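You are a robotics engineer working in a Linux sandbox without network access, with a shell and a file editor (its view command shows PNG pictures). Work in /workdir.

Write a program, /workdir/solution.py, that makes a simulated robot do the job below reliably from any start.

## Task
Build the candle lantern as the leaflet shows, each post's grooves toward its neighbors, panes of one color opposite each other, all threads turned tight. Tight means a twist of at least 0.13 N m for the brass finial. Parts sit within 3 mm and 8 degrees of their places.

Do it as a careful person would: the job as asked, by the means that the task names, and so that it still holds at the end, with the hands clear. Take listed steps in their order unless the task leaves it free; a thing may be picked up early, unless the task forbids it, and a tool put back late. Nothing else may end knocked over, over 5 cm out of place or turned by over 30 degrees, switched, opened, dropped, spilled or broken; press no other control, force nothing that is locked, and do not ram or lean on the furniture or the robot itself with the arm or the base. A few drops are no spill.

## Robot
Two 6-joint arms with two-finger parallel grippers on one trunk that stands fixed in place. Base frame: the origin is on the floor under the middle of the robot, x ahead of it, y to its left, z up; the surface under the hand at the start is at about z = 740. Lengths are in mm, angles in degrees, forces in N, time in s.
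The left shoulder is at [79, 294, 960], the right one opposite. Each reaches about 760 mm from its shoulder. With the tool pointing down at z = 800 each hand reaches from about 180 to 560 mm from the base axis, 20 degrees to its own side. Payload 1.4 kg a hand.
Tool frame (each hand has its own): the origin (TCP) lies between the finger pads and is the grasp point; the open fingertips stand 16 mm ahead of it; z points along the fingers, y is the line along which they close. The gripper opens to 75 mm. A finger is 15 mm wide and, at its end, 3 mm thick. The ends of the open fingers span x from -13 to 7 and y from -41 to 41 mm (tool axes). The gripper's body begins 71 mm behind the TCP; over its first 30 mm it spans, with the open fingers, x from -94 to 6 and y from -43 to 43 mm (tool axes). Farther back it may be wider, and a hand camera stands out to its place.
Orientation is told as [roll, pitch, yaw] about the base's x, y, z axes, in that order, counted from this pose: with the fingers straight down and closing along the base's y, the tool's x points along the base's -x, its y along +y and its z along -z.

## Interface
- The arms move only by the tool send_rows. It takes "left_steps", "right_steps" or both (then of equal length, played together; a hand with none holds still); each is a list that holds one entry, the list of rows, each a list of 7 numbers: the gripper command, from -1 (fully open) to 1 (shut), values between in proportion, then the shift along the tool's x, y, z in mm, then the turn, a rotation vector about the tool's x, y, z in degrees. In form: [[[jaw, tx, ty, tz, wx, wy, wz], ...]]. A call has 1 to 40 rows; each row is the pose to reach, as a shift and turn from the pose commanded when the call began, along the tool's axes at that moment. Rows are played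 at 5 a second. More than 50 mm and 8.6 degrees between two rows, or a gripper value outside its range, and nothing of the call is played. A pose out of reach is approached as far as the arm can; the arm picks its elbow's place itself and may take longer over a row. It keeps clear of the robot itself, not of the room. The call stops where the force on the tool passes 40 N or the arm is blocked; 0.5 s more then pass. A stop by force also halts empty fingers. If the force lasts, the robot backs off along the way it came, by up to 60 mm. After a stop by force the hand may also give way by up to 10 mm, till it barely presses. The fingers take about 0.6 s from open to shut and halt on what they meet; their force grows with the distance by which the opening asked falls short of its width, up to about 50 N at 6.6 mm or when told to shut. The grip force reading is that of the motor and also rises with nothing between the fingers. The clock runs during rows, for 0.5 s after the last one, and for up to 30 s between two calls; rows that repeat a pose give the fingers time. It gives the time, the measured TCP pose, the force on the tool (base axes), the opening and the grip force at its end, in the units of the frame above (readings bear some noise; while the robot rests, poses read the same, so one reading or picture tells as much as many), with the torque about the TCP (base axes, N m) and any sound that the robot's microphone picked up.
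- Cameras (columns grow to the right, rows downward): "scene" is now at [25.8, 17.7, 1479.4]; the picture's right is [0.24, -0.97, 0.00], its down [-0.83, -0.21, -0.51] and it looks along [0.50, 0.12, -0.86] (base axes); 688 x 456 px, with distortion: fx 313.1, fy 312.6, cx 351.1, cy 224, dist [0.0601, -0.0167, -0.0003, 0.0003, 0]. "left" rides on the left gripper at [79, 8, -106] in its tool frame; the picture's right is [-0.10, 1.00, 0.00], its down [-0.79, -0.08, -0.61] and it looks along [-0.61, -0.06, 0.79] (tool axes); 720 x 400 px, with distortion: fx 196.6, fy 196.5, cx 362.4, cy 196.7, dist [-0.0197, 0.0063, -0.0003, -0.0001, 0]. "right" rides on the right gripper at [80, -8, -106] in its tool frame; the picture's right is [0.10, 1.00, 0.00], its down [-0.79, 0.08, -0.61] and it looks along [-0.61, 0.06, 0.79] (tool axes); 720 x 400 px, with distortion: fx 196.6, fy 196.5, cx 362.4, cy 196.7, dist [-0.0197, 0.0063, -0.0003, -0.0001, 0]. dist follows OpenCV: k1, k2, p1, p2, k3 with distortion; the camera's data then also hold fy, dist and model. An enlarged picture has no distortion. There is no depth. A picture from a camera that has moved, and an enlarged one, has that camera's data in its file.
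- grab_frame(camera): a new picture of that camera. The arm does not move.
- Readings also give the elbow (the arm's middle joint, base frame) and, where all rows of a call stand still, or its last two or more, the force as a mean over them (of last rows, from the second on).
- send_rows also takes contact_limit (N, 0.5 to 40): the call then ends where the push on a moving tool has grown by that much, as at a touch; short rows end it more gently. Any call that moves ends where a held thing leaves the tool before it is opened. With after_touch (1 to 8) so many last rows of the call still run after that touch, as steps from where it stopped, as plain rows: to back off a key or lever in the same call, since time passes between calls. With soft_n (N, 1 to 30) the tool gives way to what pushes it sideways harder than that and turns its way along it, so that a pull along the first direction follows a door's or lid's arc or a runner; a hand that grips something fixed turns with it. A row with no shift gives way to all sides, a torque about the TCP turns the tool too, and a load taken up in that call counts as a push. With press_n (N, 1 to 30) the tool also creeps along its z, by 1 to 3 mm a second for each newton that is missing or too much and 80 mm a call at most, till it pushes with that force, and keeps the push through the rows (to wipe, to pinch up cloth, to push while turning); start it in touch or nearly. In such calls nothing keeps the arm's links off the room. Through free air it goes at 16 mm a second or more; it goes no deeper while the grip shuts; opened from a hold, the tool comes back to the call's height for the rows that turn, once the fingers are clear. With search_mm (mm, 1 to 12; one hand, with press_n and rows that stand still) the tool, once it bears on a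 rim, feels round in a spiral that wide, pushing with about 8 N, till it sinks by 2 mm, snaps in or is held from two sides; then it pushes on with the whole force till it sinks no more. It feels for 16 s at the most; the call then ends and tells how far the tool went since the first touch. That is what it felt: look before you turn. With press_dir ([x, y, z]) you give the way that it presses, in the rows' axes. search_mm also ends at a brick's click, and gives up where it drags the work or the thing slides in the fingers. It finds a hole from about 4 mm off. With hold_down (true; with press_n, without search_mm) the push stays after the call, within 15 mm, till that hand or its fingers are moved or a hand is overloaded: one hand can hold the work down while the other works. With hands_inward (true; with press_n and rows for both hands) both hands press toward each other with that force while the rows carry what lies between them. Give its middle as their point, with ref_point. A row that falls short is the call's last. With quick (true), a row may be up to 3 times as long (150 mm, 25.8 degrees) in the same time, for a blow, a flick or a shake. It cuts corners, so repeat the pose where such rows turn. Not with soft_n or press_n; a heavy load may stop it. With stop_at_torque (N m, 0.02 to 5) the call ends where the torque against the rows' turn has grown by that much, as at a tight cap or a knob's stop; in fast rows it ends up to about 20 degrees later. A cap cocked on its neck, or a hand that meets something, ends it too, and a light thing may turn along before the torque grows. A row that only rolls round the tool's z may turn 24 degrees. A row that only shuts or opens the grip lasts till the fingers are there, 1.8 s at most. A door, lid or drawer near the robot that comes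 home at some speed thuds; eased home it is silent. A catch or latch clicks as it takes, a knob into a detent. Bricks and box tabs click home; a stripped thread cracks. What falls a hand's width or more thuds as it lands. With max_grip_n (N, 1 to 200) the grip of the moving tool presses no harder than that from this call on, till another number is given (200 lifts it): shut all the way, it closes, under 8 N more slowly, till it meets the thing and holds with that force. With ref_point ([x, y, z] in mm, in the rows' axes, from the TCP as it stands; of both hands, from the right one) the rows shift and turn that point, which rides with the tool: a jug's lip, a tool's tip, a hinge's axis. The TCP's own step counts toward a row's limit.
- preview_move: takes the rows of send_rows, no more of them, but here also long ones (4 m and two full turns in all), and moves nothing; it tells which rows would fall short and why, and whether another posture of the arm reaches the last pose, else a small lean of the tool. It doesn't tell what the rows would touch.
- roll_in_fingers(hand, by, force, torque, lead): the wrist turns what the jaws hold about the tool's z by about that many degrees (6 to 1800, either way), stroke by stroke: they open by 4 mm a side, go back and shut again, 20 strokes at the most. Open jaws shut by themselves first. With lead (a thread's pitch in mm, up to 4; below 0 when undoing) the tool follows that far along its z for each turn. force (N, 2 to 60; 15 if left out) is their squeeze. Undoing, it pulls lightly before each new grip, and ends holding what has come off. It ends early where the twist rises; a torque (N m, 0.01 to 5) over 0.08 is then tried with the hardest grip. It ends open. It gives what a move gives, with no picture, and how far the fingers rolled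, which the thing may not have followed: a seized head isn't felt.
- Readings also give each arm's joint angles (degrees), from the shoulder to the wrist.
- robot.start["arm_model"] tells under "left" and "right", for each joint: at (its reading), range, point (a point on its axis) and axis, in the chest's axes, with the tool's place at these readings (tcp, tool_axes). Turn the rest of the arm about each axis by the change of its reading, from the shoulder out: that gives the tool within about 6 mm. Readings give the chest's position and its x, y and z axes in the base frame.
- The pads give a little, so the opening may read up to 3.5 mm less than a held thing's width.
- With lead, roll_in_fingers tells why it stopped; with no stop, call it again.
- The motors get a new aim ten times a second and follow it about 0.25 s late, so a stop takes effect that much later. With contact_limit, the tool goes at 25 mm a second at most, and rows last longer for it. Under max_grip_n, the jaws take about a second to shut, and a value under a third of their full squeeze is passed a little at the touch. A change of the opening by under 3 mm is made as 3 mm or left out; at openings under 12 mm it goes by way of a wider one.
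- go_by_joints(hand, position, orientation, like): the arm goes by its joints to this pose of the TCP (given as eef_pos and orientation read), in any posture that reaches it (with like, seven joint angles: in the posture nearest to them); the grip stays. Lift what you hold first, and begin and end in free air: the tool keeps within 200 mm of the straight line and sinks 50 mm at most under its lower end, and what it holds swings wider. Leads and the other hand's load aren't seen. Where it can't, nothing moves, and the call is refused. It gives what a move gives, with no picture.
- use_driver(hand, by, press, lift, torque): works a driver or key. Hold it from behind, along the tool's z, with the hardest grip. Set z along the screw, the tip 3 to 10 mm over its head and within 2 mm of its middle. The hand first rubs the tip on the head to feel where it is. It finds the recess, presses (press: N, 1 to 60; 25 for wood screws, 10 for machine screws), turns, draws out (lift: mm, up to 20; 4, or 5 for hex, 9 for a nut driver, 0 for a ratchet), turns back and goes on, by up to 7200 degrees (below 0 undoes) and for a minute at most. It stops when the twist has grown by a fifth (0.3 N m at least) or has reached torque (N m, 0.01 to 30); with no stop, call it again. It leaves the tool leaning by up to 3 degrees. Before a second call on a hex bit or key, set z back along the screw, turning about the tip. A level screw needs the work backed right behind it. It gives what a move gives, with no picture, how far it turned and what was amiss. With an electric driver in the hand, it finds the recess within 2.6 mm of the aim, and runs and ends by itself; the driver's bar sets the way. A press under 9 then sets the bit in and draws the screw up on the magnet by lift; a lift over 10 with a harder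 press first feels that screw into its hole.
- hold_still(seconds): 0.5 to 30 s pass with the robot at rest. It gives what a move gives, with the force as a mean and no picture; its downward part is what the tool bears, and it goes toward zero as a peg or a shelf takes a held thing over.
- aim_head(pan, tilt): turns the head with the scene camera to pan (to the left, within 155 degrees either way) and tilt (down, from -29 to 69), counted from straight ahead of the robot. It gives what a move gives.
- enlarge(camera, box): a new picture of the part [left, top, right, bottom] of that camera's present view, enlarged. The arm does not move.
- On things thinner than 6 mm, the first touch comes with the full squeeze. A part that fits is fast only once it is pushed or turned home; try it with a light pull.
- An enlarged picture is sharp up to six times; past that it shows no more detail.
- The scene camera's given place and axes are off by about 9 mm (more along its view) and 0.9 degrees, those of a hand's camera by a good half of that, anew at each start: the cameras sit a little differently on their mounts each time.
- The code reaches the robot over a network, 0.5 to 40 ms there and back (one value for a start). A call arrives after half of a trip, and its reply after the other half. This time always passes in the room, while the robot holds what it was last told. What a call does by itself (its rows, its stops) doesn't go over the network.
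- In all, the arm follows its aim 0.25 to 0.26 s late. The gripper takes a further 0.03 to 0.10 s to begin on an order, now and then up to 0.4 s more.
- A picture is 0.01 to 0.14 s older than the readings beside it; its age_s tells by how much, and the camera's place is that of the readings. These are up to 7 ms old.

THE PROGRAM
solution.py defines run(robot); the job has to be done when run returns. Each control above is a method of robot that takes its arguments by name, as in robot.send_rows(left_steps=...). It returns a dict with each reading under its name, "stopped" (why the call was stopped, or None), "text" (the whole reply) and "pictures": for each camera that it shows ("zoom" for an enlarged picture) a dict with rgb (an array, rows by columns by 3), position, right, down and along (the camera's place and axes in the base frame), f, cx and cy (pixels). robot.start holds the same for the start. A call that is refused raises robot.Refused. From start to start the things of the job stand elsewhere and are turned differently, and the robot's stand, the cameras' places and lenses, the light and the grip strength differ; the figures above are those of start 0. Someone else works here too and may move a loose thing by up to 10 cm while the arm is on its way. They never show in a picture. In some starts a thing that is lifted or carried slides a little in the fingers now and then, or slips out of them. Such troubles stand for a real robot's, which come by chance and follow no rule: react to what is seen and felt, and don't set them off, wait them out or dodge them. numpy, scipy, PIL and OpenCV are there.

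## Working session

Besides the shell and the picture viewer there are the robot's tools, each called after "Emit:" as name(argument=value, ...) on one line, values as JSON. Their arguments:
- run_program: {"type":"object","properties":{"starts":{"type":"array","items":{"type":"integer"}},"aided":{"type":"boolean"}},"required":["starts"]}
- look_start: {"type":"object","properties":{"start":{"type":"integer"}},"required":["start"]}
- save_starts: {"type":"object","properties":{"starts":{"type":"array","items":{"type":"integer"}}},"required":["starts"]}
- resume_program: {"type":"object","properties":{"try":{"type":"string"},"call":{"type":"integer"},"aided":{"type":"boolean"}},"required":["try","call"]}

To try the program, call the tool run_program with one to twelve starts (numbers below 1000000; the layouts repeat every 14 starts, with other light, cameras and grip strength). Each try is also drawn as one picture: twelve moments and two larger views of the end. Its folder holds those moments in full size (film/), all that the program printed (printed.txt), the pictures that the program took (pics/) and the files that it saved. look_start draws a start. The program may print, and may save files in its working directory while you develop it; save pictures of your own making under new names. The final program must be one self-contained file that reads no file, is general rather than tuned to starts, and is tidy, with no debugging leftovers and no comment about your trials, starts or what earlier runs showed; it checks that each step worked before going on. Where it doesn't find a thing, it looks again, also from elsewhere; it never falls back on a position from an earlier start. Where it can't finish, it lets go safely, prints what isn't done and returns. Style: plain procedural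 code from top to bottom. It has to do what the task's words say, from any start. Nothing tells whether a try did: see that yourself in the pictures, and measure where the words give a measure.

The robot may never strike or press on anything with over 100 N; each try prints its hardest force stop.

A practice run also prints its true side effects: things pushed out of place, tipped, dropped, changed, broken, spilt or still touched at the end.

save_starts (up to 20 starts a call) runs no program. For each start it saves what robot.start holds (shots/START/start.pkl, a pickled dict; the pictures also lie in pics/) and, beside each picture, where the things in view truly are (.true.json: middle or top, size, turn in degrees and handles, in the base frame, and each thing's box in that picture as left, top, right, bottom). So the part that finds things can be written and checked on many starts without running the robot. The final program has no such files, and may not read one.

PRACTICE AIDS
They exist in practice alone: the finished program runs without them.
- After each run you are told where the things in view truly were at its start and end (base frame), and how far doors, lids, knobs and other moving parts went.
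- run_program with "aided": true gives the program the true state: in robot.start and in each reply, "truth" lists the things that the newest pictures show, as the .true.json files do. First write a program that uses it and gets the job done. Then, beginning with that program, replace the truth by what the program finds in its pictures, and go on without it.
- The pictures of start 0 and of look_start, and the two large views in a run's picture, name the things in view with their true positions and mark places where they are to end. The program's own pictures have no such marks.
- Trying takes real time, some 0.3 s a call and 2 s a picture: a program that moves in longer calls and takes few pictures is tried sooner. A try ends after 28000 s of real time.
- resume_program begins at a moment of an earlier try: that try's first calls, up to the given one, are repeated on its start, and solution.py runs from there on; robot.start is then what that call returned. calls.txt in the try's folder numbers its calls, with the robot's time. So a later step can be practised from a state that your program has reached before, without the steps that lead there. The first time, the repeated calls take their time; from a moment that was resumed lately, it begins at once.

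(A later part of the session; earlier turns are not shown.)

```bash
cd /workdir; ls runs/066_start157 runs/066_start157/film; ls runs/066_start157/pics | wc -l; head -5 runs/066_start157/calls.txt | cut -c1-300; cat src/p9_job.py
```

```text
runs/066_start157:
calls.txt
film
film.png
pics
printed.txt
solution.py

runs/066_start157/film:
00_0s.png
01_51s.png
02_116s.png
03_194s.png
04_304s.png
05_478s.png
06_738s.png
07_912s.png
08_1124s.png
09_1390s.png
10_1806s.png
11_2165s.png
1160
1 3.5 s send_rows
2 6.5 s send_rows
3 7.6 s aim_head
4 8.6 s hold_still
5 8.7 s enlarge
# ---------------------------------------------------------------- the job

SITE_MIDDLE = np.array([335., 0, TABLE])
TWINS = {'post': QUARTERS[:1], 'frame': QUARTERS, 'pink pane': QUARTERS[::2], 'teal pane': QUARTERS[::2],
         'cup': ANY_TURN, 'candle': ANY_TURN, 'finial': ANY_TURN}


def need(body):
    if not found(body):
        raise Trouble('the %s is not in sight' % body.name, body)
    return body


def move_best(bodies, goal):
    """Carries the one of these bodies to the goal for which that is easiest. Gives whether there was a way."""
    plans = [(choose(need(body), goal), body) for body in bodies]
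    plans = [(plan, body) for plan, body in plans if plan]
    if plans:
        plan, body = min(plans, key=lambda pair: pair[0].cost)
        carry(body, goal, plan)
    return bool(plans)


def footprint(body, T):
    outline = line_points(rim(body.shape.box[:4, :2], 0), 12)[0]
    return apply(T, np.vstack([outline, outline * .5]))


def free_places(body, lane):
    """Some free places on the table within easy reach, clear of the lantern's site and of a lane, and their costs."""
    radius = body.shape.radius
    places = WORK_AREA[(room_on_table(WORK_AREA) > radius + 25) & (np.abs(distance_to_arms(WORK_AREA) - 370) < 130)]
    places = places[(np.abs(places[:, 1]) < 470) & (places[:, 0] > 230)]
    places = places[np.abs(places - world.site)[:, :2].max(1) > 115 + radius]
    room = floor_points([body]).query(places[:, :2])[0] - radius
    behind_site = (np.abs(places[:, 1]) < 130) & (places[:, 0] > world.site[0])
    beside_site = (np.abs(places - world.site)[:, :2] < (85 + radius, 215 + radius)).all(1)
    toward_rack = places[:, 1] * spot(world.bodies['rack'])[1] > 0
    costs = length(places - spot(body)) / 300 + np.maximum(70 - room, 0) / 20 + behind_site + 2 * (beside_site & toward_rack)
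    costs[(room < 12) | (cKDTree(lane).query(places)[0] < 85 + radius)] = np.inf
    best = []
    while len(best) < 10 and np.isfinite(costs).any():
        best.append((*places[costs.argmin()], costs.min()))
        costs[length(places - best[-1][:3]) < 40] = np.inf
    best = np.reshape(best, (-1, 4))
    return best[:, :3], best[:, 3]


def set_aside(body, lane=NOWHERE[None, :3, 3]):
    """Stands a body on a free part of the table, but a pane in the rack if it can. Gives whether there was a way.

    A fallen part may be let go at a lean from which it rights itself, or else be laid on its side for another grip.
    """
    rack = world.bodies['rack']
    if body.kind in PANES:
        slots = targets(rack, vacant(SLOT_SEATS, family(rack)[1:])[:, None] @ QUARTERS[::2], RACK_TOP - RACK_FLOOR)
        if found(rack) and move_best([body], slots):
            return True
        if not holder_of(body):
            return False
    places, costs = free_places(body, lane)
    if not len(places):
        return False
    leans = RIGHTING[body.kind].leans if body.fallen else ()
    ways = (LEFT, -LEFT) if body.kind in ROUND else (LEFT, -LEFT, AHEAD, -AHEAD)
    attitudes = np.array([np.eye(3)] + [about(way, lean) for lean in leans for way in ways])
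    turns = about(UP, yaw_of(where(body)) + ALL_ROUND[::2])[:, None] @ attitudes
    poses = pose(places[:, None, None], turns) @ pose(-body.shape.middle)
    poses = raised(poses, TABLE - (poses[..., 2, :3] @ np.vstack(body.shape.solids).T).min(-1) - poses[..., 2, 3])
    outward = unit((places - [min(map(shoulder, SIDE), key=lambda s: length(s - p)) for p in places]) * (1, 1, 0))
    awkward = np.maximum((poses[..., :3, 2] * outward[:, None, None]).sum(-1), 0)
    costs = costs[:, None, None] + lean_of(poses) / 15 + 2 * awkward * (lean_of(poses) > 60)
    return move_best([body], targets(None, poses, costs=costs))


def insist(done, text, *bodies):
    if not done:
        raise Trouble('there is no way to ' + text % tuple(b.name for b in bodies), *bodies[:1])


def choose_site():
    """A place for the base that both arms reach well and where few things have to make room."""
    base = world.bodies['base']
    sites = SITE_MIDDLE + np.stack(np.meshgrid(np.arange(-35, 90, 10), np.arange(-80, 81, 10), 0), -1).reshape(-1, 3)
    costs = (length(sites - SITE_MIDDLE) / 70) ** 2 + 100. * (room_on_table(footprint(base, pose(sites))).min(-1) < 12)
    for body in things():
        if body.parent is None and found(body) and body is not base:
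            gap = site_gap(body, sites)
            if body.kind in ROUND + ('frame',):
                costs += 1.5 * (gap < 30)
            else:
                costs += 100. * (gap < 15) + (np.maximum(110 - gap, 0) / 50) ** 2
    return sites[costs.argmin()]


def site_gap(body, sites):
    return np.abs(footprint(body, where(body)) - sites[..., None, :])[..., :2].max(-1).min(-1) - 70


def stand_base():
    """Brings the base to where both arms reach it, square to the robot."""
    base = need(world.bodies['base'])
    if length(spot(base) - world.site) < 25 and abs(wrap(yaw_of(where(base)), 90)) < 7 and not (base.dropped or base.fallen):
        return False
    for body in things(*ROUND, 'frame'):
        if found(body) and body.parent is None and site_gap(body, world.site) < 25:
            insist(set_aside(body), 'set the %s aside', body)
            return True
    insist(move_best([base], targets(None, pose(world.site) @ QUARTERS)), 'move the %s', base)
    return True


def in_lantern(*kinds):
    return [b for b in things(*kinds) if b.parent is world.bodies['base']]


def seated(body, seat):
    """Whether a part sits in this seat. One that has fallen into it has to be taken up and set down properly."""
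    turned = seat @ TWINS[body.kind]
    miss = miss_of(body, world.bodies['base'], turned[np.abs(wrap(yaw_of(inverse(turned) @ body.local))).argmin()])
    sunk = 8 * (body.kind == 'finial')
    near = length(miss[:2]) < 2.6 and -2.2 - sunk < miss[2] < 2.2 and length(miss[3:5]) < 5 and abs(miss[5]) < 6
    return near and not body.dropped


def in_place(kind, seats):
    return [b for b in in_lantern(kind) if any(seated(b, seat) for seat in seats)]


def vacant(seats, parts):
    return np.array([seat for seat in seats if all(length(b.local[:2, 3] - seat[:2, 3]) > 30 for b in parts)]).reshape(-1, 4, 4)


def fit_parts(kind, seats=None):
    """Sets the next part of this kind into one of the seats."""
    base, seats = need(world.bodies['base']), SEATS[kind] if seats is None else seats
    right = in_place(kind, seats)
    if len(right) == len(things(kind)):
        return False
    loose = [need(b) for b in things(kind) if not any(b is r for r in right)]
    loose = [b for b in loose if b.parent is base or b.fallen] or loose
    if not move_best(loose, targets(base, vacant(seats, right)[:, None] @ TWINS[kind], ENTRY[kind])):
        bring_nearer(loose[0])
    return True


def bring_nearer(body):
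    if body.parent is world.bodies['rack']:
        drag_rack()
    else:
        moved = set_aside(body) or lies_flat(body) and raise_pane(body) or body.parent is None and nudge(body)
        insist(moved, 'reach the %s', body)


def fit_posts():
    """Puts the next post on a rod, or turns one that is on its rod until its grooves face its neighbours."""
    base, posts = need(world.bodies['base']), in_lantern('post')
    for post in posts:
        seat = SEATS['post'][length(SEATS['post'][:, :2, 3] - post.local[:2, 3]).argmin()]
        if not seated(post, seat):
            turns = np.array([0.] if abs(wrap(yaw_of(seat) - yaw_of(post.local))) < 135 else [0., 90, -90])
            insist(move_best([post], targets(base, seat @ upright(yaw=turns), 8, 2. * (turns != 0), True)), 'turn the %s', post)
            return True
    loose = [need(b) for b in things('post') if b.parent is not base]
    if not loose:
        resurvey()
        return len(in_place('post', SEATS['post'])) < 4
    if not move_best(loose, targets(base, vacant(SEATS['post'], posts)[:, None] @ QUARTERS, ENTRY['post'], (0, 3, 4, 3))):
        bring_nearer(loose[0])
    return True


def fit_panes(kind):
    """Panes of one colour go opposite each other."""
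    sides = SEATS[kind]
    for pane in in_lantern(*PANES)[:1]:
        side = length(sides[:, :2, 3] - pane.local[:2, 3]).argmin()
        sides = sides[(side + (pane.kind != kind)) % 2::2]
    return fit_parts(kind, sides)


def rack_goal(ends, costs):
    """Those of the poses to which the rack can be dragged straight without touching anything."""
    rack = world.bodies['rack']
    ways = where(rack) @ from_six(to_six(inverse(where(rack)) @ ends)[:, None] * np.linspace(.2, 1, 5)[:, None])
    points = footprint(rack, ways)
    gaps = floor_points([rack]).query(points[..., :2], distance_upper_bound=50)[0].min(-1)
    free = (gaps > np.linspace(4, 14, 5)).all(-1) & (room_on_table(points).min((1, 2)) > 5)
    best = np.argsort(np.where(free, costs, np.inf))[:min(free.sum(), 40)]
    return targets(None, ends[best], 0, costs[best], True)


def drag_rack():
    """Drags the rack just so far that its panes are within reach."""
    rack = world.bodies['rack']
    if world.rack_home is None:
        world.rack_home = where(rack)
    moves = world.random.uniform(-1, 1, (3000, 3)) * (300, 300, 65) * world.random.uniform(.15, 1, (3000, 1))
    ends = upright(spot(rack) + moves * (1, 1, 0), yaw_of(where(rack)) + moves[:, 2])
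    costs, tilts = length(moves * (1, 1, 2)) / 100, np.array([0, 15, 30, 40, 50])
    grasps = pinches([(0, 0, PANE_HEIGHT - 12)], (0, 180), tilts, 0)
    for pane in family(rack)[1:]:
        picks = ends[:, None] @ pane.local @ grasps
        picks = np.stack([picks, raised(picks, 45)], -3)
        costs += np.min([(strain(hand, picks) + np.repeat(tilts, 2) / 100).min(-1) for hand in SIDE], 0) / 2
    insist(move_best([rack], rack_goal(ends[np.isfinite(costs)], costs[np.isfinite(costs)])), 'draw the %s nearer', rack)


def return_rack():
    if world.rack_home is None:
        return False
    rack = need(world.bodies['rack'])
    miss = miss_of(rack, None, world.rack_home)
    if length(miss[:2]) < 32 and abs(miss[5]) < 16:
        return False
    moves = world.random.uniform(-1, 1, (200, 3)) * (16, 16, 9)
    ends = world.rack_home @ upright(moves * (1, 1, 0), moves[:, 2])
    insist(move_best([rack], rack_goal(ends, length(moves) / 30)), 'push the %s back', rack)
    return True


def tighten_finials():
    loose = [finial for finial in in_lantern('finial') if not finial.tight]
    if loose:
        screw_down(loose[0])
    return bool(loose)


def calibrate_arms():
    for hand in SIDE:
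        if not world.arms[hand].calibrated:
            calibrate(hand)
    resurvey()
    world.site = choose_site()


def prepare():
    first_survey()
    persist(calibrate_arms)


STEPS = [('stand the base within reach', stand_base),
         ('set the cup into the recess', fit_parts, 'cup'),
         ('stand the candle in the cup', fit_parts, 'candle'),
         ('slide the posts onto the rods', fit_posts),
         ('slide in the pink panes', fit_panes, 'pink pane'),
         ('slide in the teal panes', fit_panes, 'teal pane'),
         ('put the rack back', return_rack),
         ('lay on the top frame', fit_parts, 'frame'),
         ('put on the finials', fit_parts, 'finial'),
         ('turn the finials tight', tighten_finials)]


def finish_carrying():
    """Brings a load that is still in a hand to its goal. One that keeps giving trouble is set down and inspected."""
    for hand, arm in world.arms.items():
        load = load_of(hand)
        if load:
            arm.tries += 1
            if arm.tries > 2 or not move_best([load], arm.goal):
                load.fallen = load.kind in RESTING
                insist(set_aside(load), 'set the %s down', load)
            return True
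    return False


def tidy_up():
    """Stands a fallen part up again. Panes are picked up when their turn comes, and so is the frame if it is next."""
    if world.bodies['base'].fallen:
        return stand_base()
    later = PANES + ('frame',) * (len(in_lantern(*PANES)) == 4)
    return any(set_aside(body) or nudge(body) for body in standing() if body.fallen and body.kind not in later)


def persist(step, *arguments):
    """Repeats a step until it has nothing left to do. A step gives True when it has acted."""
    troubles, suspects = 0, []
    for _ in range(50):
        try:
            if suspects:
                regroup(suspects.pop())
            if not (finish_carrying() or tidy_up() or step(*arguments)):
                return
        except MISHAPS as trouble:
            troubles, suspects = troubles + 1, [getattr(trouble, 'suspect', None)]
            if troubles > 11:
                raise
            print('Trying again:', trouble)
    raise Trouble('the step does not come to an end')


def clear_hands():
    """Puts down what the hands still hold and swings them aside."""
    for hand in SIDE:
        for action in (back_out, put_down, park):
            try:
                action(hand)
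            except MISHAPS as trouble:
                print('The %s hand:' % hand, trouble)


def put_down(hand):
    """Sets a load aside or, failing that, lowers it onto what is under it and lets go, though not beside the table."""
    for _ in range(2):
        with suppress(*MISHAPS):
            if load_of(hand):
                set_aside(load_of(hand))
    load = load_of(hand)
    if load:
        insist(room_on_table(middle_of(load.kind, where(load))) > 30, 'let go of the %s safely', load)
        feel_way(hand, raised(hand_pose(hand), TABLE - skin_points([load])[:, 2].min()), 3, 4)
        release(hand, None)
        back_out(hand)


def run(robot):
    begin(robot)
    undone = [text for text, *_ in STEPS]
    try:
        prepare()
        for _, step, *arguments in STEPS:
            persist(step, *arguments)
            undone.pop(0)
    except MISHAPS as trouble:
        print('Giving up: %s. Not done: %s.' % (trouble, '; '.join(undone)))
    clear_hands()
```

```bash
cd /workdir/src; wc -l p*.py; cat p8_act.py
```

```text
   240 p1_kin.py
   251 p2_shapes.py
   361 p3_move.py
   326 p4_see.py
   282 p5_find.py
    93 p6_cal.py
   349 p6z_hunt.py
   216 p7_plan.py
   314 p8_act.py
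   105 p8x_push.py
   171 p8y_pane.py
    92 p8z_turn.py
   326 p9_job.py
     7 plan_view.py
  3133 total
# ---------------------------------------------------------------- taking and placing

# How far a load may have slid in the fingers: across them, toward a finger and downward, and its turns about these ways.
SLIDE = np.array([1, .6, 3, 1, 2, 1])


def leeway(body, unsure):
    """How far a body may lie from where the model has it."""
    turn = 1e-3 if body.kind in ROUND else 1.5
    if lies_flat(body):
        return np.array([3, 1e-3, 3, 1e-3, 2, 1e-3])
    if body.fallen:
        return np.repeat((1.5, 2), 3)
    if body.parent is None:
        return on_table(3, turn)
    if body.parent.kind == 'rack':
        return np.array([1, .3, 1e-3, 1.5, .1, .2])
    return on_table(1, 2 * turn, 3, 1) if unsure else on_table(.3, turn, .3, .2)


def sound_height(pictures, post):
    """The long edges of a post fit at any height, so this tries whether its ends lie lower."""
    start, local, tries = where(post), post.local, []
    for drop in (0, 5, 10, 15):
        put(post, raised(start, -drop))
        support = fit(pictures, [post], {post.name: on_table(.3, .3, 2, .2)}, (3, 2, 1.2)).support[2]
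        tries.append((support, post.local) if drop else (support + .25, local))
    post.local = max(tries, key=lambda pair: pair[0])[1]


def flatten(hand, pane):
    """A pane lies flat between the pads: takes out of the model what it has beyond a degree and a millimetre."""
    T = inverse(hand_pose(hand)) @ where(pane)
    skew = np.cross(T[:3, 1] * np.sign(T[1, 1]), LEFT)
    T = pose(axes=about(unit(skew), max(np.degrees(length(skew)) - 1, 0))) @ T
    offset = T[:3, 3] @ T[:3, 1] * np.sign(T[1, 1])
    put(pane, hand_pose(hand) @ pose((np.clip(offset, -1, 1) - offset) * LEFT) @ T)


def look(hand, subject):
    """Fits the hands, the load and a thing on the table to new pictures of all cameras that face them."""
    arm, load = world.arms[hand], load_of(hand)
    settle(hand)
    check_hold(hand)
    if load and load.kind in PANES:
        flatten(hand, load)
    held, root = family(arm.body)[1:], subject and lineage(subject)[-1]
    fixed = family(root) if root else []
    points = corners_of(held + fixed)
    hands = [h for h in SIDE if h == hand or in_view(h, hand_pose(h), skin_points(held + fixed)).mean() > .08]
    pictures = [snap(h, points, 16) for h in hands] + [snap('scene', points, 6)]
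    freedom = {**{h + ' hand': HAND_DRIFT for h in hands}, **{b.name: leeway(b, b is subject) for b in fixed}}
    if load:
        T = where(load)
        put(arm.grip, upright(hand_pose(hand)[:3, 3], bearing(hand_pose(hand)[:3, 1]) - 90))
        put(load, T)
        freedom[arm.grip.name] = SLIDE
    before = {name: world.bodies[name].local for name in freedom}
    for doubt in (1, 2.5, 4):
        if root and doubt > 1:
            search(pictures, fixed, root, leeway(root, True) * doubt, 5, 400)
            if subject is not root:
                search(pictures, [subject], subject, leeway(subject, True) * doubt / 2, 4, 300)
        if load:
            fit(pictures, fixed, freedom, (6, 4))
            search(pictures, held, arm.grip, SLIDE * doubt * (.5, .6, .9, .6, .8, .6), 5, 400)
        result = fit(pictures, fixed + held, freedom, (6, 4, 3, 2, 1.5, 1.2))
        missing = [b for b in (load, root, subject)
                   if b and (result.share[b.name] < .5 if result.count[b.name] >= 12 else b is not root or b is subject)]
        if not missing:
            for h in hands:
                errors = world.arms[h].errors
                errors.root = hand_pose(h) @ inverse(before[h + ' hand']) @ errors.root
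            for post in [b for b in (load, subject) if b and b.kind == 'post' and not b.fallen]:
                sound_height(pictures, post)
            return pictures
        for name, local in before.items():
            world.bodies[name].local = local
    raise Trouble('the %s is not where it was' % missing[0].name, missing[0])


def grips(hand, body):
    """Whether the fingers stand as far apart as they do on this body."""
    width = HANDLING[body.kind].width
    return max(width - 4.2, 2.2) < world.arms[hand].opening


def check_hold(hand):
    """Notices a load that has left the fingers."""
    load = load_of(hand)
    if load and not grips(hand, load):
        lose(load)
        load.dropped = True
        raise Trouble('the %s slipped out of the fingers' % load.name)


def feel_way(hand, T, step, limit):
    """Moves the tool straight to T, or until something is in the way. Gives the distance that is left."""
    left = length(hand_pose(hand)[:3, 3] - T[:3, 3])
    while glide(hand, T, step, contact_limit=limit):
        check_hold(hand)
        before, left = left, length(hand_pose(hand)[:3, 3] - T[:3, 3])
        if before - left < 3 or left < 5:
            return left
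    return 0.


def slide_to(hand, T, step=15.):
    stopped = glide(hand, T, step)
    check_hold(hand)
    if stopped:
        raise Trouble('the %s arm was stopped: %s' % (hand, stopped))


def reach_down(hand, body, T, hover):
    """Lowers the open fingers from this height over the grasp T to either side of a body."""
    slide_to(hand, withdrawn(T, hover - 5))
    if feel_way(hand, withdrawn(T, 5), 5, 6) > 3 or feel_way(hand, T, 1.5, 4) > 3.5:
        raise Trouble('something is in the way of the fingers at the %s' % body.name, body)


def pinch(hand, body, force=None):
    set_jaws(hand, 0, 1, max_grip_n=force or HANDLING[body.kind].force)
    rest()
    if not grips(hand, body) or world.arms[hand].opening > HANDLING[body.kind].width + 2.5:
        raise Trouble('the fingers did not get the %s' % body.name, body)


def take(body, plan):
    """Grips a body. Gives the level to which the hand has to rise with it. A grip that fails is noted, to be shunned."""
    hand, body.local = plan.hand, body.local @ plan.twin
    pick = plan.grasp @ plan.skew
    hover = hover_height(body, where(body) @ pick, host_of(body))
    world.misgrips.append((hand, where(body) @ pick))
    park(OTHER[hand])
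    set_jaws(hand, plan.opening)
    travel(hand, joints_for(hand, withdrawn(where(body) @ pick, hover)))
    pictures = look(hand, body)
    if body.kind == 'post' and body.last is not None and not body.fallen and face_grooves(pictures, body):
        raise Trouble('the %s faces another way' % body.name)
    reach_down(hand, body, where(body) @ pick, hover)
    pinch(hand, body)
    world.misgrips.pop()
    put(body, hand_pose(hand) @ plan.skew @ inverse(hand_pose(hand)) @ where(body))
    attach(body, world.arms[hand].grip)
    return aim_of(hand)[2, 3] + max(lift_height(body), hover)


def draw_out(hand, stand, height=40):
    """Sets the load upright and draws it out of the rack or the holder. If that comes along, both are set back."""
    load, place = load_of(hand), stand.local
    start = upright(spot(load), yaw_of(where(load))) @ grasp_of(hand)
    slide_to(hand, start, 3)
    slide_to(hand, raised(start, height), 6)
    rest()
    pictures, scores = [snap(camera, corners_of([stand]), 20) for camera in (hand, 'scene')], []
    for lift in (0, height):
        stand.local = raised(place, lift)
        scores.append(search(pictures, [stand], stand, on_table(2, 1, 1 + lift / 10, .2 + lift / 12), 5))
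    stand.local = place
    if scores[1] > scores[0]:
        if feel_way(hand, start, 3, 5) < 6:
            release(hand, stand)
        raise Trouble('the %s came along with the %s' % (stand.name, load.name))


def release(hand, parent):
    body = load_of(hand)
    set_jaws(hand, HANDLING[body.kind].opening, 2)
    attach(body, parent)
    body.fallen, body.dropped = body.fallen and parent is None, False
    if parent is None and not body.fallen:
        body.local = upright((*spot(body)[:2], TABLE), yaw_of(where(body)))


def miss_of(body, parent, target):
    """How far a body lies from its target: shift and turn in the target's frame."""
    miss = inverse(in_room(parent, target)) @ where(body)
    return to_six(miss @ upright(yaw=-yaw_of(miss)) if body.kind in ROUND else miss)


def over(hand, goal, target, height):
    """The pose of the hand in which its load is this high over its target."""
    return raised(in_room(goal.parent, target), height) @ grasp_of(hand)


def line_up(hand, goal, target):
    """Brings the load to just above its place, until the pictures show it in line."""
    body = load_of(hand)
    for _ in range(4):
        slide_to(hand, over(hand, goal, target, max(miss_of(body, goal.parent, target)[2] - 1, goal.entry + 5)), 5)
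        feel_way(hand, over(hand, goal, target, goal.entry + 5), 4, 4)
        look(hand, goal.parent)
        if length(miss_of(body, goal.parent, target)[:2]) < 1:
            break


def lead_in(hand, goal, target, hover):
    """With the other hand watching, lines the load up with its place and feels it in."""
    body, path = load_of(hand), over(hand, goal, target, np.linspace(0, hover, 4))
    mouth = apply(raised(in_room(goal.parent, target), goal.entry - 20), prism(body.shape.box[:4, :2] * .5, 0, 50))
    watch(OTHER[hand], mouth, path[0, :3, 1], joints_for(hand, path))
    look(hand, goal.parent)
    if hover > goal.entry + 40:
        slide_to(hand, over(hand, goal, target, hover - 4), 5)
        feel_way(hand, over(hand, goal, target, goal.entry + 14), 8, 6)
        look(hand, goal.parent)
    for attempt in range(8):
        line_up(hand, goal, target)
        aside = pose(np.append(world.random.normal(0, .25 * min(attempt, 4), 2), 0))
        feel_way(hand, aside @ over(hand, goal, target, goal.entry + 2.5), 3, 3)
        feel_way(hand, aside @ over(hand, goal, target, max(goal.entry - 8, -1)), 1.5, 3)
        look(hand, goal.parent)
        miss = miss_of(body, goal.parent, target)
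        if miss[2] < goal.entry - 2.2 and length(miss[:2]) < 3:
            return
        slide_to(hand, raised(aim_of(hand), 6), 5)
    raise Trouble('the %s does not go in' % body.name)


def seat(hand, goal, target):
    """Lowers the load until it stands. Where it sticks on the way, it is eased and set straight."""
    body = load_of(hand)
    for _ in range(4):
        height = miss_of(body, goal.parent, target)[2]
        if height < 12 or feel_way(hand, over(hand, goal, target, 10), 5, 8) < 5 or goal.parent is None:
            feel_way(hand, over(hand, goal, target, -2.5), 1.5, 4)
            return
        slide_to(hand, raised(aim_of(hand), 3), 3)
        look(hand, goal.parent)
        slide_to(hand, over(hand, goal, target, miss_of(body, goal.parent, target)[2]), 3)
    raise Trouble('the %s sticks' % body.name)


def shift_directly(hand, goal, target):
    """Lifts the load a little, if at all, and moves it straight to its place."""
    start, grasp = where(load_of(hand)), grasp_of(hand)
    end = in_room(goal.parent, target)
    way = np.concatenate([between(start, raised(start, goal.entry), 3), raised(between(start, end, 8, 5), goal.entry)])
    stopped = play(hand, joints_for(hand, way @ grasp))
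    check_hold(hand)
    if stopped:
        raise Trouble('the %s arm was stopped: %s' % (hand, stopped))
    if goal.entry:
        look(hand, goal.parent)
        seat(hand, goal, target)


def carry(body, goal, plan):
    """Takes a body, unless it is in a hand already, brings it to its target and looks at the result."""
    hand, target, arm, stand = plan.hand, plan.target, world.arms[plan.hand], body.parent
    arm.goal, level = goal, 0
    if not holder_of(body):
        arm.tries, level = 0, take(body, plan)
    if stand and stand.kind in ('rack', 'holder'):
        draw_out(hand, stand)
    if goal.direct:
        shift_directly(hand, goal, target)
    else:
        slide_to(hand, raised(aim_of(hand), max(level - aim_of(hand)[2, 3], 0)), 6)
        hover = approach_height(body, in_room(goal.parent, target), grasp_of(hand), goal.parent)
        travel(hand, joints_for(hand, over(hand, goal, target, hover)))
        if goal.entry:
            lead_in(hand, goal, target, hover)
        seat(hand, goal, target)
    release(hand, goal.parent)
    slide_to(hand, withdrawn(aim_of(hand), hover_height(body, hand_pose(hand), goal.parent)), 10)
    if not body.fallen:
        look(hand, body)
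        return
    lose(body)
    if not inspect(body, body.last):
        raise Trouble('the %s is not where it was set down' % body.name)


def way_out(hand):
    """Joint angles that lift the hand straight up until it and its load are free, and whether the arm reaches so far."""
    load, heights = load_of(hand), np.arange(1, 220, 6.)
    least = max(lift_height(load) if load else 0, TABLE + 150 - hand_pose(hand)[2, 3])
    joints = joints_for(hand, raised(hand_pose(hand), heights))
    joints = joints[:np.append(slack(hand, joints) < -4, True).argmax()]
    if len(joints) == 0:
        return joints, True
    gaps = clearance(hand, joints, loaded_bulk(hand), surroundings(hand), 14)
    merits = np.minimum(gaps, 14) + np.minimum(heights[:len(joints)], least) / 10
    return joints[:merits.argmax() + 1], gaps[merits.argmax()] > 3


def back_out(hand):
    """Frees the hand. A load that it cannot lift clear is left where it is; that one is given back."""
    arm, load = world.arms[hand], load_of(hand)
    joints, free = way_out(hand)
    left = load if load and (arm.goal.direct or not free) else None
    if left:
        release(hand, arm.goal.parent)
        joints, _ = way_out(hand)
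    elif not load and arm.jaw > .99:
        set_jaws(hand, min(arm.opening + 16, 75), 2)
    if len(joints) > 1:
        play(hand, joints, contact_limit=15)
    return left


def regroup(suspect):
    """After trouble: frees and lifts the hands and looks over the table again."""
    for hand in SIDE:
        try:
            check_hold(hand)
        except Trouble as trouble:
            print(trouble)
        suspect = back_out(hand) or suspect
    resurvey(suspect)
```

```bash
cd /workdir/src; cat p3_move.py; cat p7_plan.py
```

```text
# ---------------------------------------------------------------- moving

BASE_SAG = 12.


def command(name, **arguments):
    try:
        reply = getattr(world.robot, name)(**arguments)
    except world.robot.Refused as refusal:
        raise Trouble('the robot refused: %s' % refusal)
    if 'clock' in reply:
        world.reply = reply
        note_readings()
    return reply


def read_pose(hand):
    axes = Rotation.from_euler('xyz', world.reply[hand + '_orientation'], degrees=True).as_matrix()
    return pose(world.reply[hand + '_eef_pos'], axes @ FINGERS_DOWN)


def note_readings():
    for hand, arm in world.arms.items():
        joints = solve_joints(hand, read_pose(hand))
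        if np.isnan(joints).any():
            joints = np.delete(world.reply[hand + '_joint angles'], 2)
        arm.readings, arm.joints = joints, true_joints(hand, joints, arm.errors)
        arm.opening = world.reply[hand + '_grip_width']
        arm.force = np.array(world.reply[hand + '_force'])
        arm.body.local = tool_at(hand, arm.joints)
        arm.body.shape = hand_shape(SIDE[hand], round(max(arm.opening, 0)))


def hand_pose(hand):
    return world.arms[hand].body.local


def aim_of(hand):
    """The true pose that the arm was last told to take."""
    arm = world.arms[hand]
    readings = solve_joints(hand, arm.aim)
    return hand_pose(hand) if np.isnan(readings).any() else tool_at(hand, true_joints(hand, readings, arm.errors))


def load_of(hand):
    return next((b for b in things() if b.parent is world.arms[hand].grip), None)


def astray(hand, aim, give):
    miss = to_six(inverse(aim) @ read_pose(hand))
    return length(miss[:3]) > give or length(miss[3:]) > .8 * give


def play(hand, joints, give=10., **options):
    """Sends the arm through these true joint angles. Gives the reason if it was stopped, or fell short by more than give."""
    arm = world.arms[hand]
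    if np.isnan(joints).any():
        raise Trouble('a pose is out of reach')
    poses = chain(hand, joints - deviation(hand, joints, arm.errors))[0]
    poses = np.concatenate([between(arm.aim, poses[0], 49, 8.4), poses[1:]])
    if load_of(hand) and load_of(hand).kind == 'base':
        give += BASE_SAG
    for first in range(0, len(poses), 40):
        part = poses[first:first + 40]
        rows = [[arm.jaw] + row for row in to_six(inverse(arm.aim) @ part).tolist()]
        stopped = command('send_rows', **{hand + '_steps': [rows]}, **options)['stopped']
        if not stopped and astray(hand, part[-1], give):
            rest()
            stopped = 'it fell short' if astray(hand, part[-1], give) else None
        if stopped:
            note_stop(hand, part, stopped)
            return stopped
        arm.aim = part[-1]
    return None


def note_stop(hand, poses, reason):
    """After a stop the commanded pose is the measured one; after a touch that was asked for, it lies on the rows' line."""
    arm = world.arms[hand]
    ends = np.concatenate([arm.aim[None], poses])
    arm.aim, arm.rests = read_pose(hand), 1
    if 'as was asked' in reason:
        line = np.concatenate([ends[:1]] + [between(a, b, .3) for a, b in zip(ends, ends[1:])])[:, :3, 3]
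        arm.aim[:3, 3] = line[length(line - arm.aim[:3, 3]).argmin()]


def settle(hand):
    """Lets the arm come to rest. Rows count from the commanded pose, which is not told: the readings refine it."""
    arm = world.arms[hand]
    rest()
    arm.rests = min(arm.rests + 1, 12)
    gain = np.repeat((max(1 / arm.rests, .6), 1 / arm.rests), 3)
    arm.aim = arm.aim @ from_six(gain * to_six(inverse(arm.aim) @ read_pose(hand)))


def glide(hand, T, step=20., **options):
    """Moves the tool along a straight line."""
    return play(hand, joints_for(hand, between(aim_of(hand), T, step)), **options)


def set_jaws(hand, opening, rows=1, **options):
    arm = world.arms[hand]
    arm.jaw = float(np.clip(1 - 2 * opening / 75, -1, 1))
    command('send_rows', **{hand + '_steps': [[[arm.jaw, 0, 0, 0, 0, 0, 0]] * rows]}, **options)


def rest(seconds=.5):
    command('hold_still', seconds=seconds)


def as_read(hand, joints):
    """Points on the hand and the middles of the arm's balls, where the robot itself takes them to be."""
    T, points = chain(hand, joints - deviation(hand, joints, world.arms[hand].errors))
    return apply(T, hand_shape(SIDE[hand], 60).skin[::11]), along_links(points)[..., 7:, :]


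def surroundings(hand, ignore=(), postures=None):
    """Points on all that this arm must keep clear of.

    The other arm counts as it stands, or in these postures. A large thing that is missing counts where it last stood.
    """
    other, ball = OTHER[hand], skin_of(prism(circle(BALL, count=6), -BALL / 2, BALL / 2), 30)
    missing = [b for b in things('base', 'rack', 'holder', 'leaflet') if not found(b) and b.last is not None]
    points = [skin_points(standing_but(ignore))] + [apply(b.last @ inverse(NOWHERE), skin_points(family(b))) for b in missing]
    middles = [(0, 0, z) for z in range(750, 1450, 50)] + [shoulder(h) - z * UP for h in SIDE for z in (0, 50, 100)]
    guarded = [NOWHERE[None, :3, 3]]
    for joints in [world.arms[other].joints] if postures is None else postures:
        move = tool_at(other, joints) @ inverse(hand_pose(other))
        points.append(apply(move, skin_points(family(world.arms[other].body))))
        middles += list(arm_balls(other, joints))
        skin, links = as_read(other, joints)
        guarded += [skin, (links[:, None] + ball).reshape(-1, 3)]
    points = np.vstack(points + [(np.array(middles)[:, None] + ball).reshape(-1, 3)])
    return Record(points=points, tree=cKDTree(points), guarded=cKDTree(np.vstack(guarded)))


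def stack_faces(faces):
    most = max(len(f) for f in faces)
    return np.array([f[np.arange(most) % len(f)] for f in faces])


def bulk(solids):
    corners = np.vstack(solids)
    return Record(faces=stack_faces([faces_of(s) for s in solids]), corners=corners, low=corners.min(0), high=corners.max(0))


def hand_bulk(hand, opening):
    return bulk(hand_shape(SIDE[hand], round(opening)).solids)


def loaded_bulk(hand):
    arm = world.arms[hand]
    loads = [apply(inverse(hand_pose(hand)) @ where(b), b.shape.box) for b in family(arm.body)[1:]]
    return bulk(arm.body.shape.solids + loads)


def guard_gap(hand, joints, around):
    """How far the arm is from the zones round the pedestal and the other arm, which the robot will not enter."""
    skin, links = as_read(hand, joints)
    gaps = [(np.abs(skin) - PEDESTAL).max(-1).min(-1)]
    for points, reach in ((skin, 54), (links, 54 + BALL)):
        gaps.append(around.guarded.query(points, distance_upper_bound=reach + 25)[0].min(-1) - reach)
    return np.min(gaps, 0)


def clearance(hand, joints, mover, around, most=30.):
    """For each set of joint angles, the gap between the arm and the table or the points around, up to most."""
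    T = tool_at(hand, joints)
    height = apply(T, mover.corners)[..., 2].min(-1) - TABLE
    gaps = np.minimum(np.minimum(height + 3, 3 * height - 2), most)
    gaps = np.minimum(gaps, around.tree.query(arm_balls(hand, joints)[:, 8:], distance_upper_bound=BALL + most)[0].min(-1) - BALL)
    gaps = np.minimum(gaps, 3 * guard_gap(hand, joints, around))
    middles = apply(T, [(mover.low + mover.high) / 2])[:, 0]
    for i, near in enumerate(around.tree.query_ball_point(middles, length(mover.high - mover.low) / 2 + most)):
        points = apply(inverse(T[i]), around.points[near])
        points = points[((points > mover.low - most) & (points < mover.high + most)).all(-1)]
        if len(points):
            gaps[i] = min(gaps[i], (mover.faces[..., :3] @ points.T + mover.faces[..., 3:]).max(1).min())
    return gaps


def sweep(hand, joints):
    """The places of the tool, the camera side of the hand and the elbow: their travel measures a move."""
    T, points = chain(hand, joints)
    return np.concatenate([apply(T, [(0, 0, 0), (90, 0, -110), (-90, 0, -60)]), points[..., 1:2, :]], -2)


def joint_steps(hand, start, end, step, turn=7.5):
    fine = start + (end - start) * np.linspace(0, 1, 13)[:, None]
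    T = chain(hand, fine)[0]
    count = 12 * max(length(np.diff(sweep(hand, fine), axis=0)).max() / step,
                     length(to_six(inverse(T[:-1]) @ T[1:])[:, 3:]).max() / turn, 1e-3)
    count = int(np.ceil(count))
    return start + (end - start) * (np.arange(1, count + 1) / count)[:, None]


def hazard(hand, ways, room):
    """A cost for carrying the load through joint angles.

    It grows where the load would fall far if it slipped, or topple off the table, or land among the things that the
    map room shows.
    """
    shares, form = np.linspace(0, 1, 6)[:, None], load_of(hand).shape
    joints = ways[..., :-1, None, :] * (1 - shares) + ways[..., 1:, None, :] * shares
    T, size = tool_at(hand, joints) @ inverse(grasp_of(hand)), np.ptp(form.box, axis=0)
    landings = apply(T, at_height(rectangle(*np.maximum(.8 * size[2] - 1.6 * size[:2], 0)), 0) + form.middle)
    middles, heights = landings.mean(-2), apply(T, form.box)[..., 2].min(-1) - TABLE
    risks = 1 + np.maximum(heights - 75, 0) / 15 + np.maximum(70 - heights, 0) / 40
    risks += np.maximum(80 - room_on_table(landings).min(-1), 0) / 5 + np.clip(40 - on_map(room, middles), 0, 90) / 12
    steps = length(np.diff(middles, axis=-2)) + np.abs(np.diff(joints, axis=-2)).max(-1)
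    return (steps * (risks[..., 1:] + risks[..., :-1])).sum((-1, -2))


def lessen_hazard(hand, way, passable):
    """Bends a free way, point by point, so that the load stays low and over the bare table."""
    room = floor_room(standing())
    while len(way) < 6:
        k = length(np.diff(sweep(hand, way), axis=0)).max(-1).argmax()
        way = np.insert(way, k + 1, (way[k] + way[k + 1]) / 2, 0)
    for reach in (70, 50, 35, 25, 15):
        for k in range(1, len(way) - 1):
            bends = np.repeat(way[None, k - 1:k + 2], 80, 0)
            bends[1:, 1] += world.random.uniform(0, 1, (79, 1)) ** 2 * (way[world.random.choice((k - 1, k + 1), 79)] - way[k])
            shifts = world.random.normal(0, (reach / 2, reach / 2, reach), (79, 3))
            bends[1:, 1] = joints_for(hand, pose(shifts) @ tool_at(hand, bends[1:, 1]))
            gains = hazard(hand, bends[0], room) - hazard(hand, bends, room)
            better = np.flatnonzero((slack(hand, bends[:, 1]) > 4) & (gains > 5))
            for before, bend, after in bends[better[np.argsort(-gains[better])]][::len(better) // 5 + 1]:
                if passable(bend, after) and passable(before, bend):
                    way[k] = bend
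                    break
    return way


def detour(hand, ends, free, passable):
    """The shortest passable way between two sets of joint angles through random ones, or None."""
    for spread in (12, 25, 40):
        share = np.clip(world.random.uniform(-.3, 1.3, (90, 1)), 0, 1)
        vias = ends[0] + (ends[1] - ends[0]) * share + world.random.normal((0, -1, 0, 0, 0, 0), .7, (90, 6)) * spread
        vias = np.vstack([vias, *joints_for(hand, raised(tool_at(hand, ends), spread * np.array([[1], [3]])))])
        vias = vias[slack(hand, vias) > 2]
        nodes = np.vstack([ends, vias[free(vias)]])
        places = sweep(hand, nodes)
        cost = length(places[:, None] - places).max(-1) + np.abs(nodes[:, None] - nodes).max(-1) + 20
        cost[0, 1] = cost[1, 0] = np.inf
        checked = set()
        for _ in range(60):
            distance, before = dijkstra(cost, indices=1, return_predecessors=True)
            if np.isinf(distance[0]):
                break
            way = [0]
            while way[-1] != 1:
                way.append(before[way[-1]])
            for a, b in zip(way, way[1:]):
                if (a, b) not in checked and not passable(nodes[a], nodes[b]):
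                    cost[a, b] = cost[b, a] = np.inf
                    break
                checked.add((a, b))
            else:
                return nodes[way]
    return None


def find_route(hand, goal, margin):
    """The joint angles at the corners of a free way to the goal, or None."""
    start = world.arms[hand].joints
    mover, around = loaded_bulk(hand), surroundings(hand)
    ends = np.array([start, goal])
    end_gaps, end_sweeps = clearance(hand, ends, mover, around, margin), sweep(hand, ends)

    def free(joints):
        away = length(sweep(hand, joints)[:, None] - end_sweeps).max(-1)
        need = np.minimum((np.maximum(end_gaps, -1) - 2 + .15 * away).min(-1), margin)
        return clearance(hand, joints, mover, around, margin) >= need - 1e-6

    def passable(a, b):
        steps = joint_steps(hand, a, b, 14.)
        return all(free(steps[k::4]).all() for k in range(min(4, len(steps))))

    way = ends if passable(start, goal) else detour(hand, ends, free, passable)
    return lessen_hazard(hand, way, passable) if way is not None and load_of(hand) else way


def forget_drift(hand):
    """Drops the correction that the last look made to the arm's pose: it holds only near there."""
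    arm = world.arms[hand]
    arm.errors = arm_errors(hand, arm.errors.values)
    note_readings()


def try_travel(hand, goal, margin):
    """Takes the arm to these joint angles, round all that is known. Gives whether it got there."""
    for _ in range(2):
        forget_drift(hand)
        route = None if np.isnan(goal).any() else find_route(hand, goal, margin)
        if route is None:
            return False
        step = 30. if load_of(hand) else 45.
        stopped = play(hand, np.vstack([joint_steps(hand, a, b, step) for a, b in zip(route, route[1:])]))
        check_hold(hand)
        if not stopped:
            return True
        if stopped != 'it fell short' or length(world.arms[hand].force) > 10:
            raise Trouble('the %s arm was stopped: %s' % (hand, stopped))
    return False


def open_over(hand, T):
    """The nearest pose over T in which the hand is in the open, as far as it can be drawn back straight."""
    poses = withdrawn(T, np.arange(0, 160, 8.))
    joints = joints_for(hand, poses)
    joints = joints[:1 + np.append(slack(hand, joints[1:]) < 2, True).argmax()]
    gaps = clearance(hand, joints, loaded_bulk(hand), surroundings(hand), 14)
    return poses[gaps[:np.append(gaps < min(gaps[0], 0) - 3, True).argmax()].argmax()]


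def travel(hand, goal):
    """Takes the arm to these joint angles. Out of a tight place, and into one, it feels its way."""
    if try_travel(hand, goal, 22) or try_travel(hand, goal, 12):
        return
    T = tool_at(hand, goal)
    if (np.isnan(goal).any() or feel_way(hand, open_over(hand, aim_of(hand)), 5, 6) > 5
            or not try_travel(hand, joints_for(hand, open_over(hand, T)), 12) or feel_way(hand, T, 5, 6) > 5):
        raise Trouble('no free way for the %s arm' % hand)


def park(hand):
    """Swings the arm aside, out of the way and out of the scene camera's view."""
    goal = joints_for(hand, tool(shoulder(hand) + (20, 270 * SIDE[hand], 90), 85 * SIDE[hand], 30))
    if np.abs(goal - world.arms[hand].joints).max() > 10:
        travel(hand, goal)


def park_both():
    """Parks the empty hand first; one that is boxed in has its turn after the other."""
    first, second = sorted(SIDE, key=lambda hand: load_of(hand) is not None)
    try:
        park(first)
    except Trouble:
        park(second)
        park(first)
    park(second)


def begin(robot):
    world.robot, world.reply = robot, robot.start
    world.bodies.clear()
    for camera, picture in robot.start['pictures'].items():
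        world.lenses[camera] = Record(size=np.array(picture['rgb'].shape[1::-1]), f=picture['f'],
                                      centre=np.array([picture['cx'], picture['cy']]), k1=picture.get('dist', [0])[0],
                                      table=np.array([210., 205., 185.]))
    for hand in SIDE:
        body = add_body(hand + ' hand', 'hand', read_pose(hand))
        mount = inverse(read_pose(hand)) @ camera_pose(robot.start['pictures'][hand])
        add_body(hand, 'camera', mount, body)
        world.arms[hand] = Record(body=body, grip=add_body(hand + ' grip', 'grip', pose(), body), mount=mount,
                                  aim=read_pose(hand), rests=1, jaw=-1., calibrated=False, goal=None, tries=0,
                                  errors=arm_errors(hand, ERROR_MEAN))
    note_readings()


# ---------------------------------------------------------------- planning a grip

def pinches(points, yaws, tilts, low):
    """Poses of the tool in a body's frame that pinch it at these points, with the fingertips no lower than low."""
    grasps = []
    for point in points:
        for tilt in tilts:
            slant = np.radians(abs(tilt))
            depth = np.clip(16 - (point[2] - low - 5.5 * np.sin(slant)) / np.cos(slant), 3, 14)
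            grasps.append(tool(point, np.asarray(yaws, float), tilt) @ pose((0, 0, -depth)))
    return np.concatenate(grasps)


def four_ways(grasps):
    return np.concatenate([upright(yaw=yaw) @ grasps for yaw in range(0, 360, 90)])


def handling(grasps, width, opening, force, tilt):
    return Record(grasps=grasps, width=width, opening=opening, force=force, tilt=tilt)


ALL_ROUND = np.arange(0, 360, 15.)
HANDLING = {
    'base': handling(four_ways(pinches([(ROD_PITCH, ROD_PITCH, 118)], (135, -45), range(-20, 50, 10), 0)), 4.5, 30, 200, 15),
    'rack': handling(pinches([(x, y, 21) for x in (-46, 0, 46) for y in SLOTS], (0, 180), (*range(-10, 55, 10), 55), 11),
                     24, 38, 200, 30),
    'cup': handling(pinches([(0, 0, 13)], ALL_ROUND, range(0, 55, 5), 6.5), 49.6, 64, 20, 20),
    'candle': handling(pinches([(0, 0, 54)], ALL_ROUND, range(0, 65, 10), 0), 40, 56, 20, 20),
    'post': handling(pinches([(0, 0, POST_HEIGHT - 13)], (0, 90, 180, 270), range(-15, 70, 5), 0), 20, 34, 35, 20),
    'frame': handling(four_ways(pinches([(x, 54, 7) for x in (-15, 0, 15)], (0, 180), range(-10, 55, 10), 2)), 32, 48, 45, 10),
    'finial': handling(pinches([(0, 0, 7.5)], ALL_ROUND, range(0, 55, 5), 2), 21.4, 38, 20, 15),
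}
for kind in PANES:
    HANDLING[kind] = handling(pinches([(x, 0, PANE_HEIGHT - 12) for x in (-18, 0, 18)], (0, 180), range(-30, 65, 5), 0),
                              5, 24, 35, 15)


def grips_all_round(points, yaws, tilts):
    """Poses of the tool in a body's frame that pinch it at these points, with the ends of the fingers or deeper."""
    return np.concatenate([tool(point, yaw, np.asarray(tilts, float)) @ pose((0, 0, -depth))
                           for point in points for yaw in yaws for depth in (8, 12)])


def righting(grasps, twins, leans):
    """How a fallen part may be gripped, which turns of it look alike, and at which leans it may be set down."""
    return Record(grasps=grasps, twins=np.array(twins), leans=np.array(leans, float))


ANY_TURN = upright(yaw=ALL_ROUND)
RIGHTING = {
    'base': righting(four_ways(pinches([(ROD_PITCH, ROD_PITCH, z) for z in (118, 145)], (135, -45), range(-70, 80, 10), 0)),
                     [pose()], ()),
    'cup': righting(grips_all_round([(0, 0, 8), (0, 0, 11)], [0], range(-180, 180, 5)), ANY_TURN, (20, 40, 90)),
    'candle': righting(grips_all_round([(0, 0, z) for z in (20, 34, 52)], [0], range(-180, 180, 10)), ANY_TURN, (12, 90)),
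    'finial': righting(grips_all_round([(0, 0, 6), (0, 0, 8.5)], [0], range(-180, 180, 5)), ANY_TURN, (15, 30, 90)),
    'post': righting(grips_all_round([(0, 0, z) for z in (70, 90, 110)], range(0, 360, 90), range(-100, 101, 10)),
                     [pose(), FLIPS['post']], (90,)),
    'frame': righting(grips_all_round([(x, 54, 5) for x in (-20, 0, 20)], (0, 180), range(-60, 61, 10)),
                      [*QUARTERS, *QUARTERS @ FLIPS['frame']], (20,)),
}
for kind in PANES:
    RIGHTING[kind] = righting(pinches([(x, 0, PANE_HEIGHT - z) for z in (12, 4) for x in range(-32, 33, 16)], (0, 180),
                                      range(-60, 71, 10), 0), [pose(), FLIPS[kind]], ())
ENTRY = {'cup': BASE_TOP - RECESS_FLOOR, 'candle': 18 - CUP_FLOOR, 'post': ROD_TOP - POCKET_FLOOR, 'finial': 4.5,
         'frame': ROD_TOP - POCKET_FLOOR - POST_HEIGHT, **dict.fromkeys(PANES, PANE_HEIGHT)}


def targets(parent, poses, entry=0., costs=0., direct=False):
    """Poses in a parent, one of which a body is to take.

    It has to be lowered the last entry mm. Direct: it is not carried there, but lifted by entry and moved straight.
    """
    poses = np.asarray(poses)
    costs = np.zeros(poses.shape[:-2]) + costs
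    return Record(parent=parent, poses=poses.reshape(-1, 4, 4), entry=entry, costs=costs.ravel(), direct=direct)


def in_room(parent, local):
    return local if parent is None else where(parent) @ local


def holder_of(body):
    return next((hand for hand in SIDE if load_of(hand) is body), None)


def grasp_of(hand):
    return inverse(where(load_of(hand))) @ hand_pose(hand)


def host_of(body):
    """What a body sits in, or the base if it has fallen on that."""
    base = world.bodies['base']
    on_base = body.fallen and np.abs(middle_of(body.kind, inverse(where(base)) @ where(body))[:2]).max() < 70
    return base if on_base else body.parent


def top_of(parent):
    return corners_of(family(lineage(parent)[-1]))[:, 2].max() if parent else TABLE


def hover_height(body, T, parent):
    """How far over the grasp T the open hand is clear of a body and of what it stands in."""
    own = 20 if body.fallen else body.shape.box[:, 2].max() - HANDLING[body.kind].grasps[:, 2, 3].min()
    return np.maximum(top_of(parent) - T[..., 2, 3], own) + 30


def approach_height(body, T, grasp, parent):
    """How far over its place T a carried body, and the open hand after it, are clear of all that belongs to the parent."""
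    return np.maximum(top_of(parent) - T[..., 2, 3] + 14, hover_height(body, T @ grasp, parent))


def lift_height(body):
    """How far a body has to rise until it is free."""
    own, others = skin_points([body]), skin_points(standing_but(family(body)))
    near = others[cKDTree(own[:, :2]).query(others[:, :2], distance_upper_bound=9)[0] < 9]
    return max(near[:, 2].max(initial=0) - own[:, 2].min() + 12, 36)


def withdrawn(T, distance):
    """The tool moved back from T as nearly upward as the fingers allow, which is square to the line on which they close."""
    slope = T[..., 2, 1:2]
    return pose(np.asarray(distance, float)[..., None] * unit(UP - slope * T[..., :3, 1] - slope ** 2 * T[..., :3, 2])) @ T


def column(T, height):
    """Poses on the tool's way from T back by this distance."""
    return withdrawn(T[..., None, :, :], np.asarray(height, float)[..., None] * np.array([0, .1, .25, .45, .7, 1]))


def strain(hand, paths):
    """A cost for paths that come near the arm's limits, infinite beyond them."""
    least = slack(hand, joints_for(hand, paths)).min(-1)
    return np.where(least > 4, (np.maximum(24 - least, 0) / 12) ** 2, np.inf)


def over_table(mover, T):
    return (T[..., 2, :3] @ mover.corners.T).min(-1) + T[..., 2, 3] > TABLE + 1


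def choose(body, goal):
    """The best hand, grasp and target for a body; None if there is no way.

    A fallen part that is hard to get at may be taken with the fingers barely open, or askew.
    """
    if lies_flat(body):
        return None
    how = HANDLING[body.kind]
    plan = best_grip(body, goal, how.opening, 0)
    if body.fallen and not holder_of(body):
        plan = plan or best_grip(body, goal, how.width + 9, 0)
        for skew in (1, 1.5, 2):
            plan = plan or best_grip(body, goal, how.opening, skew)
    return plan


def best_grip(body, goal, opening, skew):
    held, how, start = holder_of(body), HANDLING[body.kind], where(body)
    ends, best = in_room(goal.parent, goal.poses), None
    twins, grasps = pose()[None], grasp_of(held)[None] if held else how.grasps
    if body.fallen and not held:
        twins, grasps = RIGHTING[body.kind].twins, RIGHTING[body.kind].grasps
    skews = from_six(world.random.uniform(-skew, skew, (len(twins), len(grasps), 6)) * (0, 2, 0, 12, 0, 15))
    picks, lift = start @ twins[:, None] @ grasps @ skews, 0 if goal.direct else lift_height(body)
    hovers = hover_height(body, picks, None if held else host_of(body))

    def drop_paths(grasp, ends):
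        if not goal.direct:
            return column(ends @ grasp, approach_height(body, ends, grasp, goal.parent))
        ways = start @ from_six(to_six(inverse(start) @ ends)[:, None] * np.linspace(0, 1, 7)[:, None])
        exits = column(ends @ grasp, hover_height(body, ends @ grasp, goal.parent))
        return np.concatenate([exits, raised(ways, goal.entry) @ grasp], 1)

    for hand in [held] if held else SIDE:
        mover, known = hand_bulk(hand, opening), {}
        before, after = surroundings(hand, [], []), surroundings(hand, family(body), [])

        def tightness(path, around):
            key = (path[[0, -1]].round(2) + 0.).tobytes()
            if key not in known:
                gap = clearance(hand, joints_for(hand, path), mover, around, 12).min()
                known[key] = (12 - gap) ** 2 / 40 if gap > 1 else np.inf
            return known[key]

        pick_costs = np.abs(180 - lean_of(picks) - how.tilt) / 40
        pick_costs += (body.kind in PANES) * np.maximum(grasps[:, 2, 3] - 110, 0) / 8
        pick_costs += 7 * (body.kind == 'post') * (twins[:, None, 2, 2] < 0)
        if not held:
            failures = sum(length(to_six(inverse(T) @ picks)) < 25 for other, T in world.misgrips if other == hand)
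            pick_costs += np.where((failures > 2) & (body.parent is None), np.inf, 2.5 * failures)
            free, skin = over_table(mover, picks), thin(hand_shape(SIDE[hand], round(opening)).skin, 150)
            gaps = piecewise(lambda T: before.tree.query(apply(T, skin), distance_upper_bound=3)[0].min(-1), picks[free], 500)
            free[free] = gaps > 2
            tops = raised(picks[free], np.maximum(hovers[free], lift))
            pick_costs[free] += strain(hand, np.concatenate([column(picks[free], hovers[free]), tops[:, None]], 1))
            pick_costs[~free] = np.inf
        drop_costs = np.full((len(grasps), len(ends)), np.inf)
        for g in np.flatnonzero(np.isfinite(pick_costs).any(0)):
            free = over_table(mover, ends @ grasps[g])
            if free.any():
                drop_costs[g, free] = strain(hand, drop_paths(grasps[g], ends[free])) + goal.costs[free]
        least = pick_costs + drop_costs.min(1, initial=np.inf)
        for t, g in zip(*np.unravel_index(np.argsort(least, axis=None), least.shape)):
            if least[t, g] >= (best.cost if best else np.inf) or len(known) > 1500:
                break
            pick_cost = pick_costs[t, g] + (0 if held else tightness(column(picks[t, g], hovers[t, g]), before))
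            for k in np.argsort(drop_costs[g])[:60 if held else 16]:
                limit = best.cost if best else np.inf
                if pick_cost + drop_costs[g, k] >= limit:
                    break
                cost = pick_cost + drop_costs[g, k] + tightness(drop_paths(grasps[g], ends[[k]])[0], after)
                if cost < limit:
                    best = Record(hand=hand, twin=twins[t], grasp=grasps[g], skew=skews[t, g], opening=opening,
                                  target=goal.poses[k], cost=cost)
    return best
```

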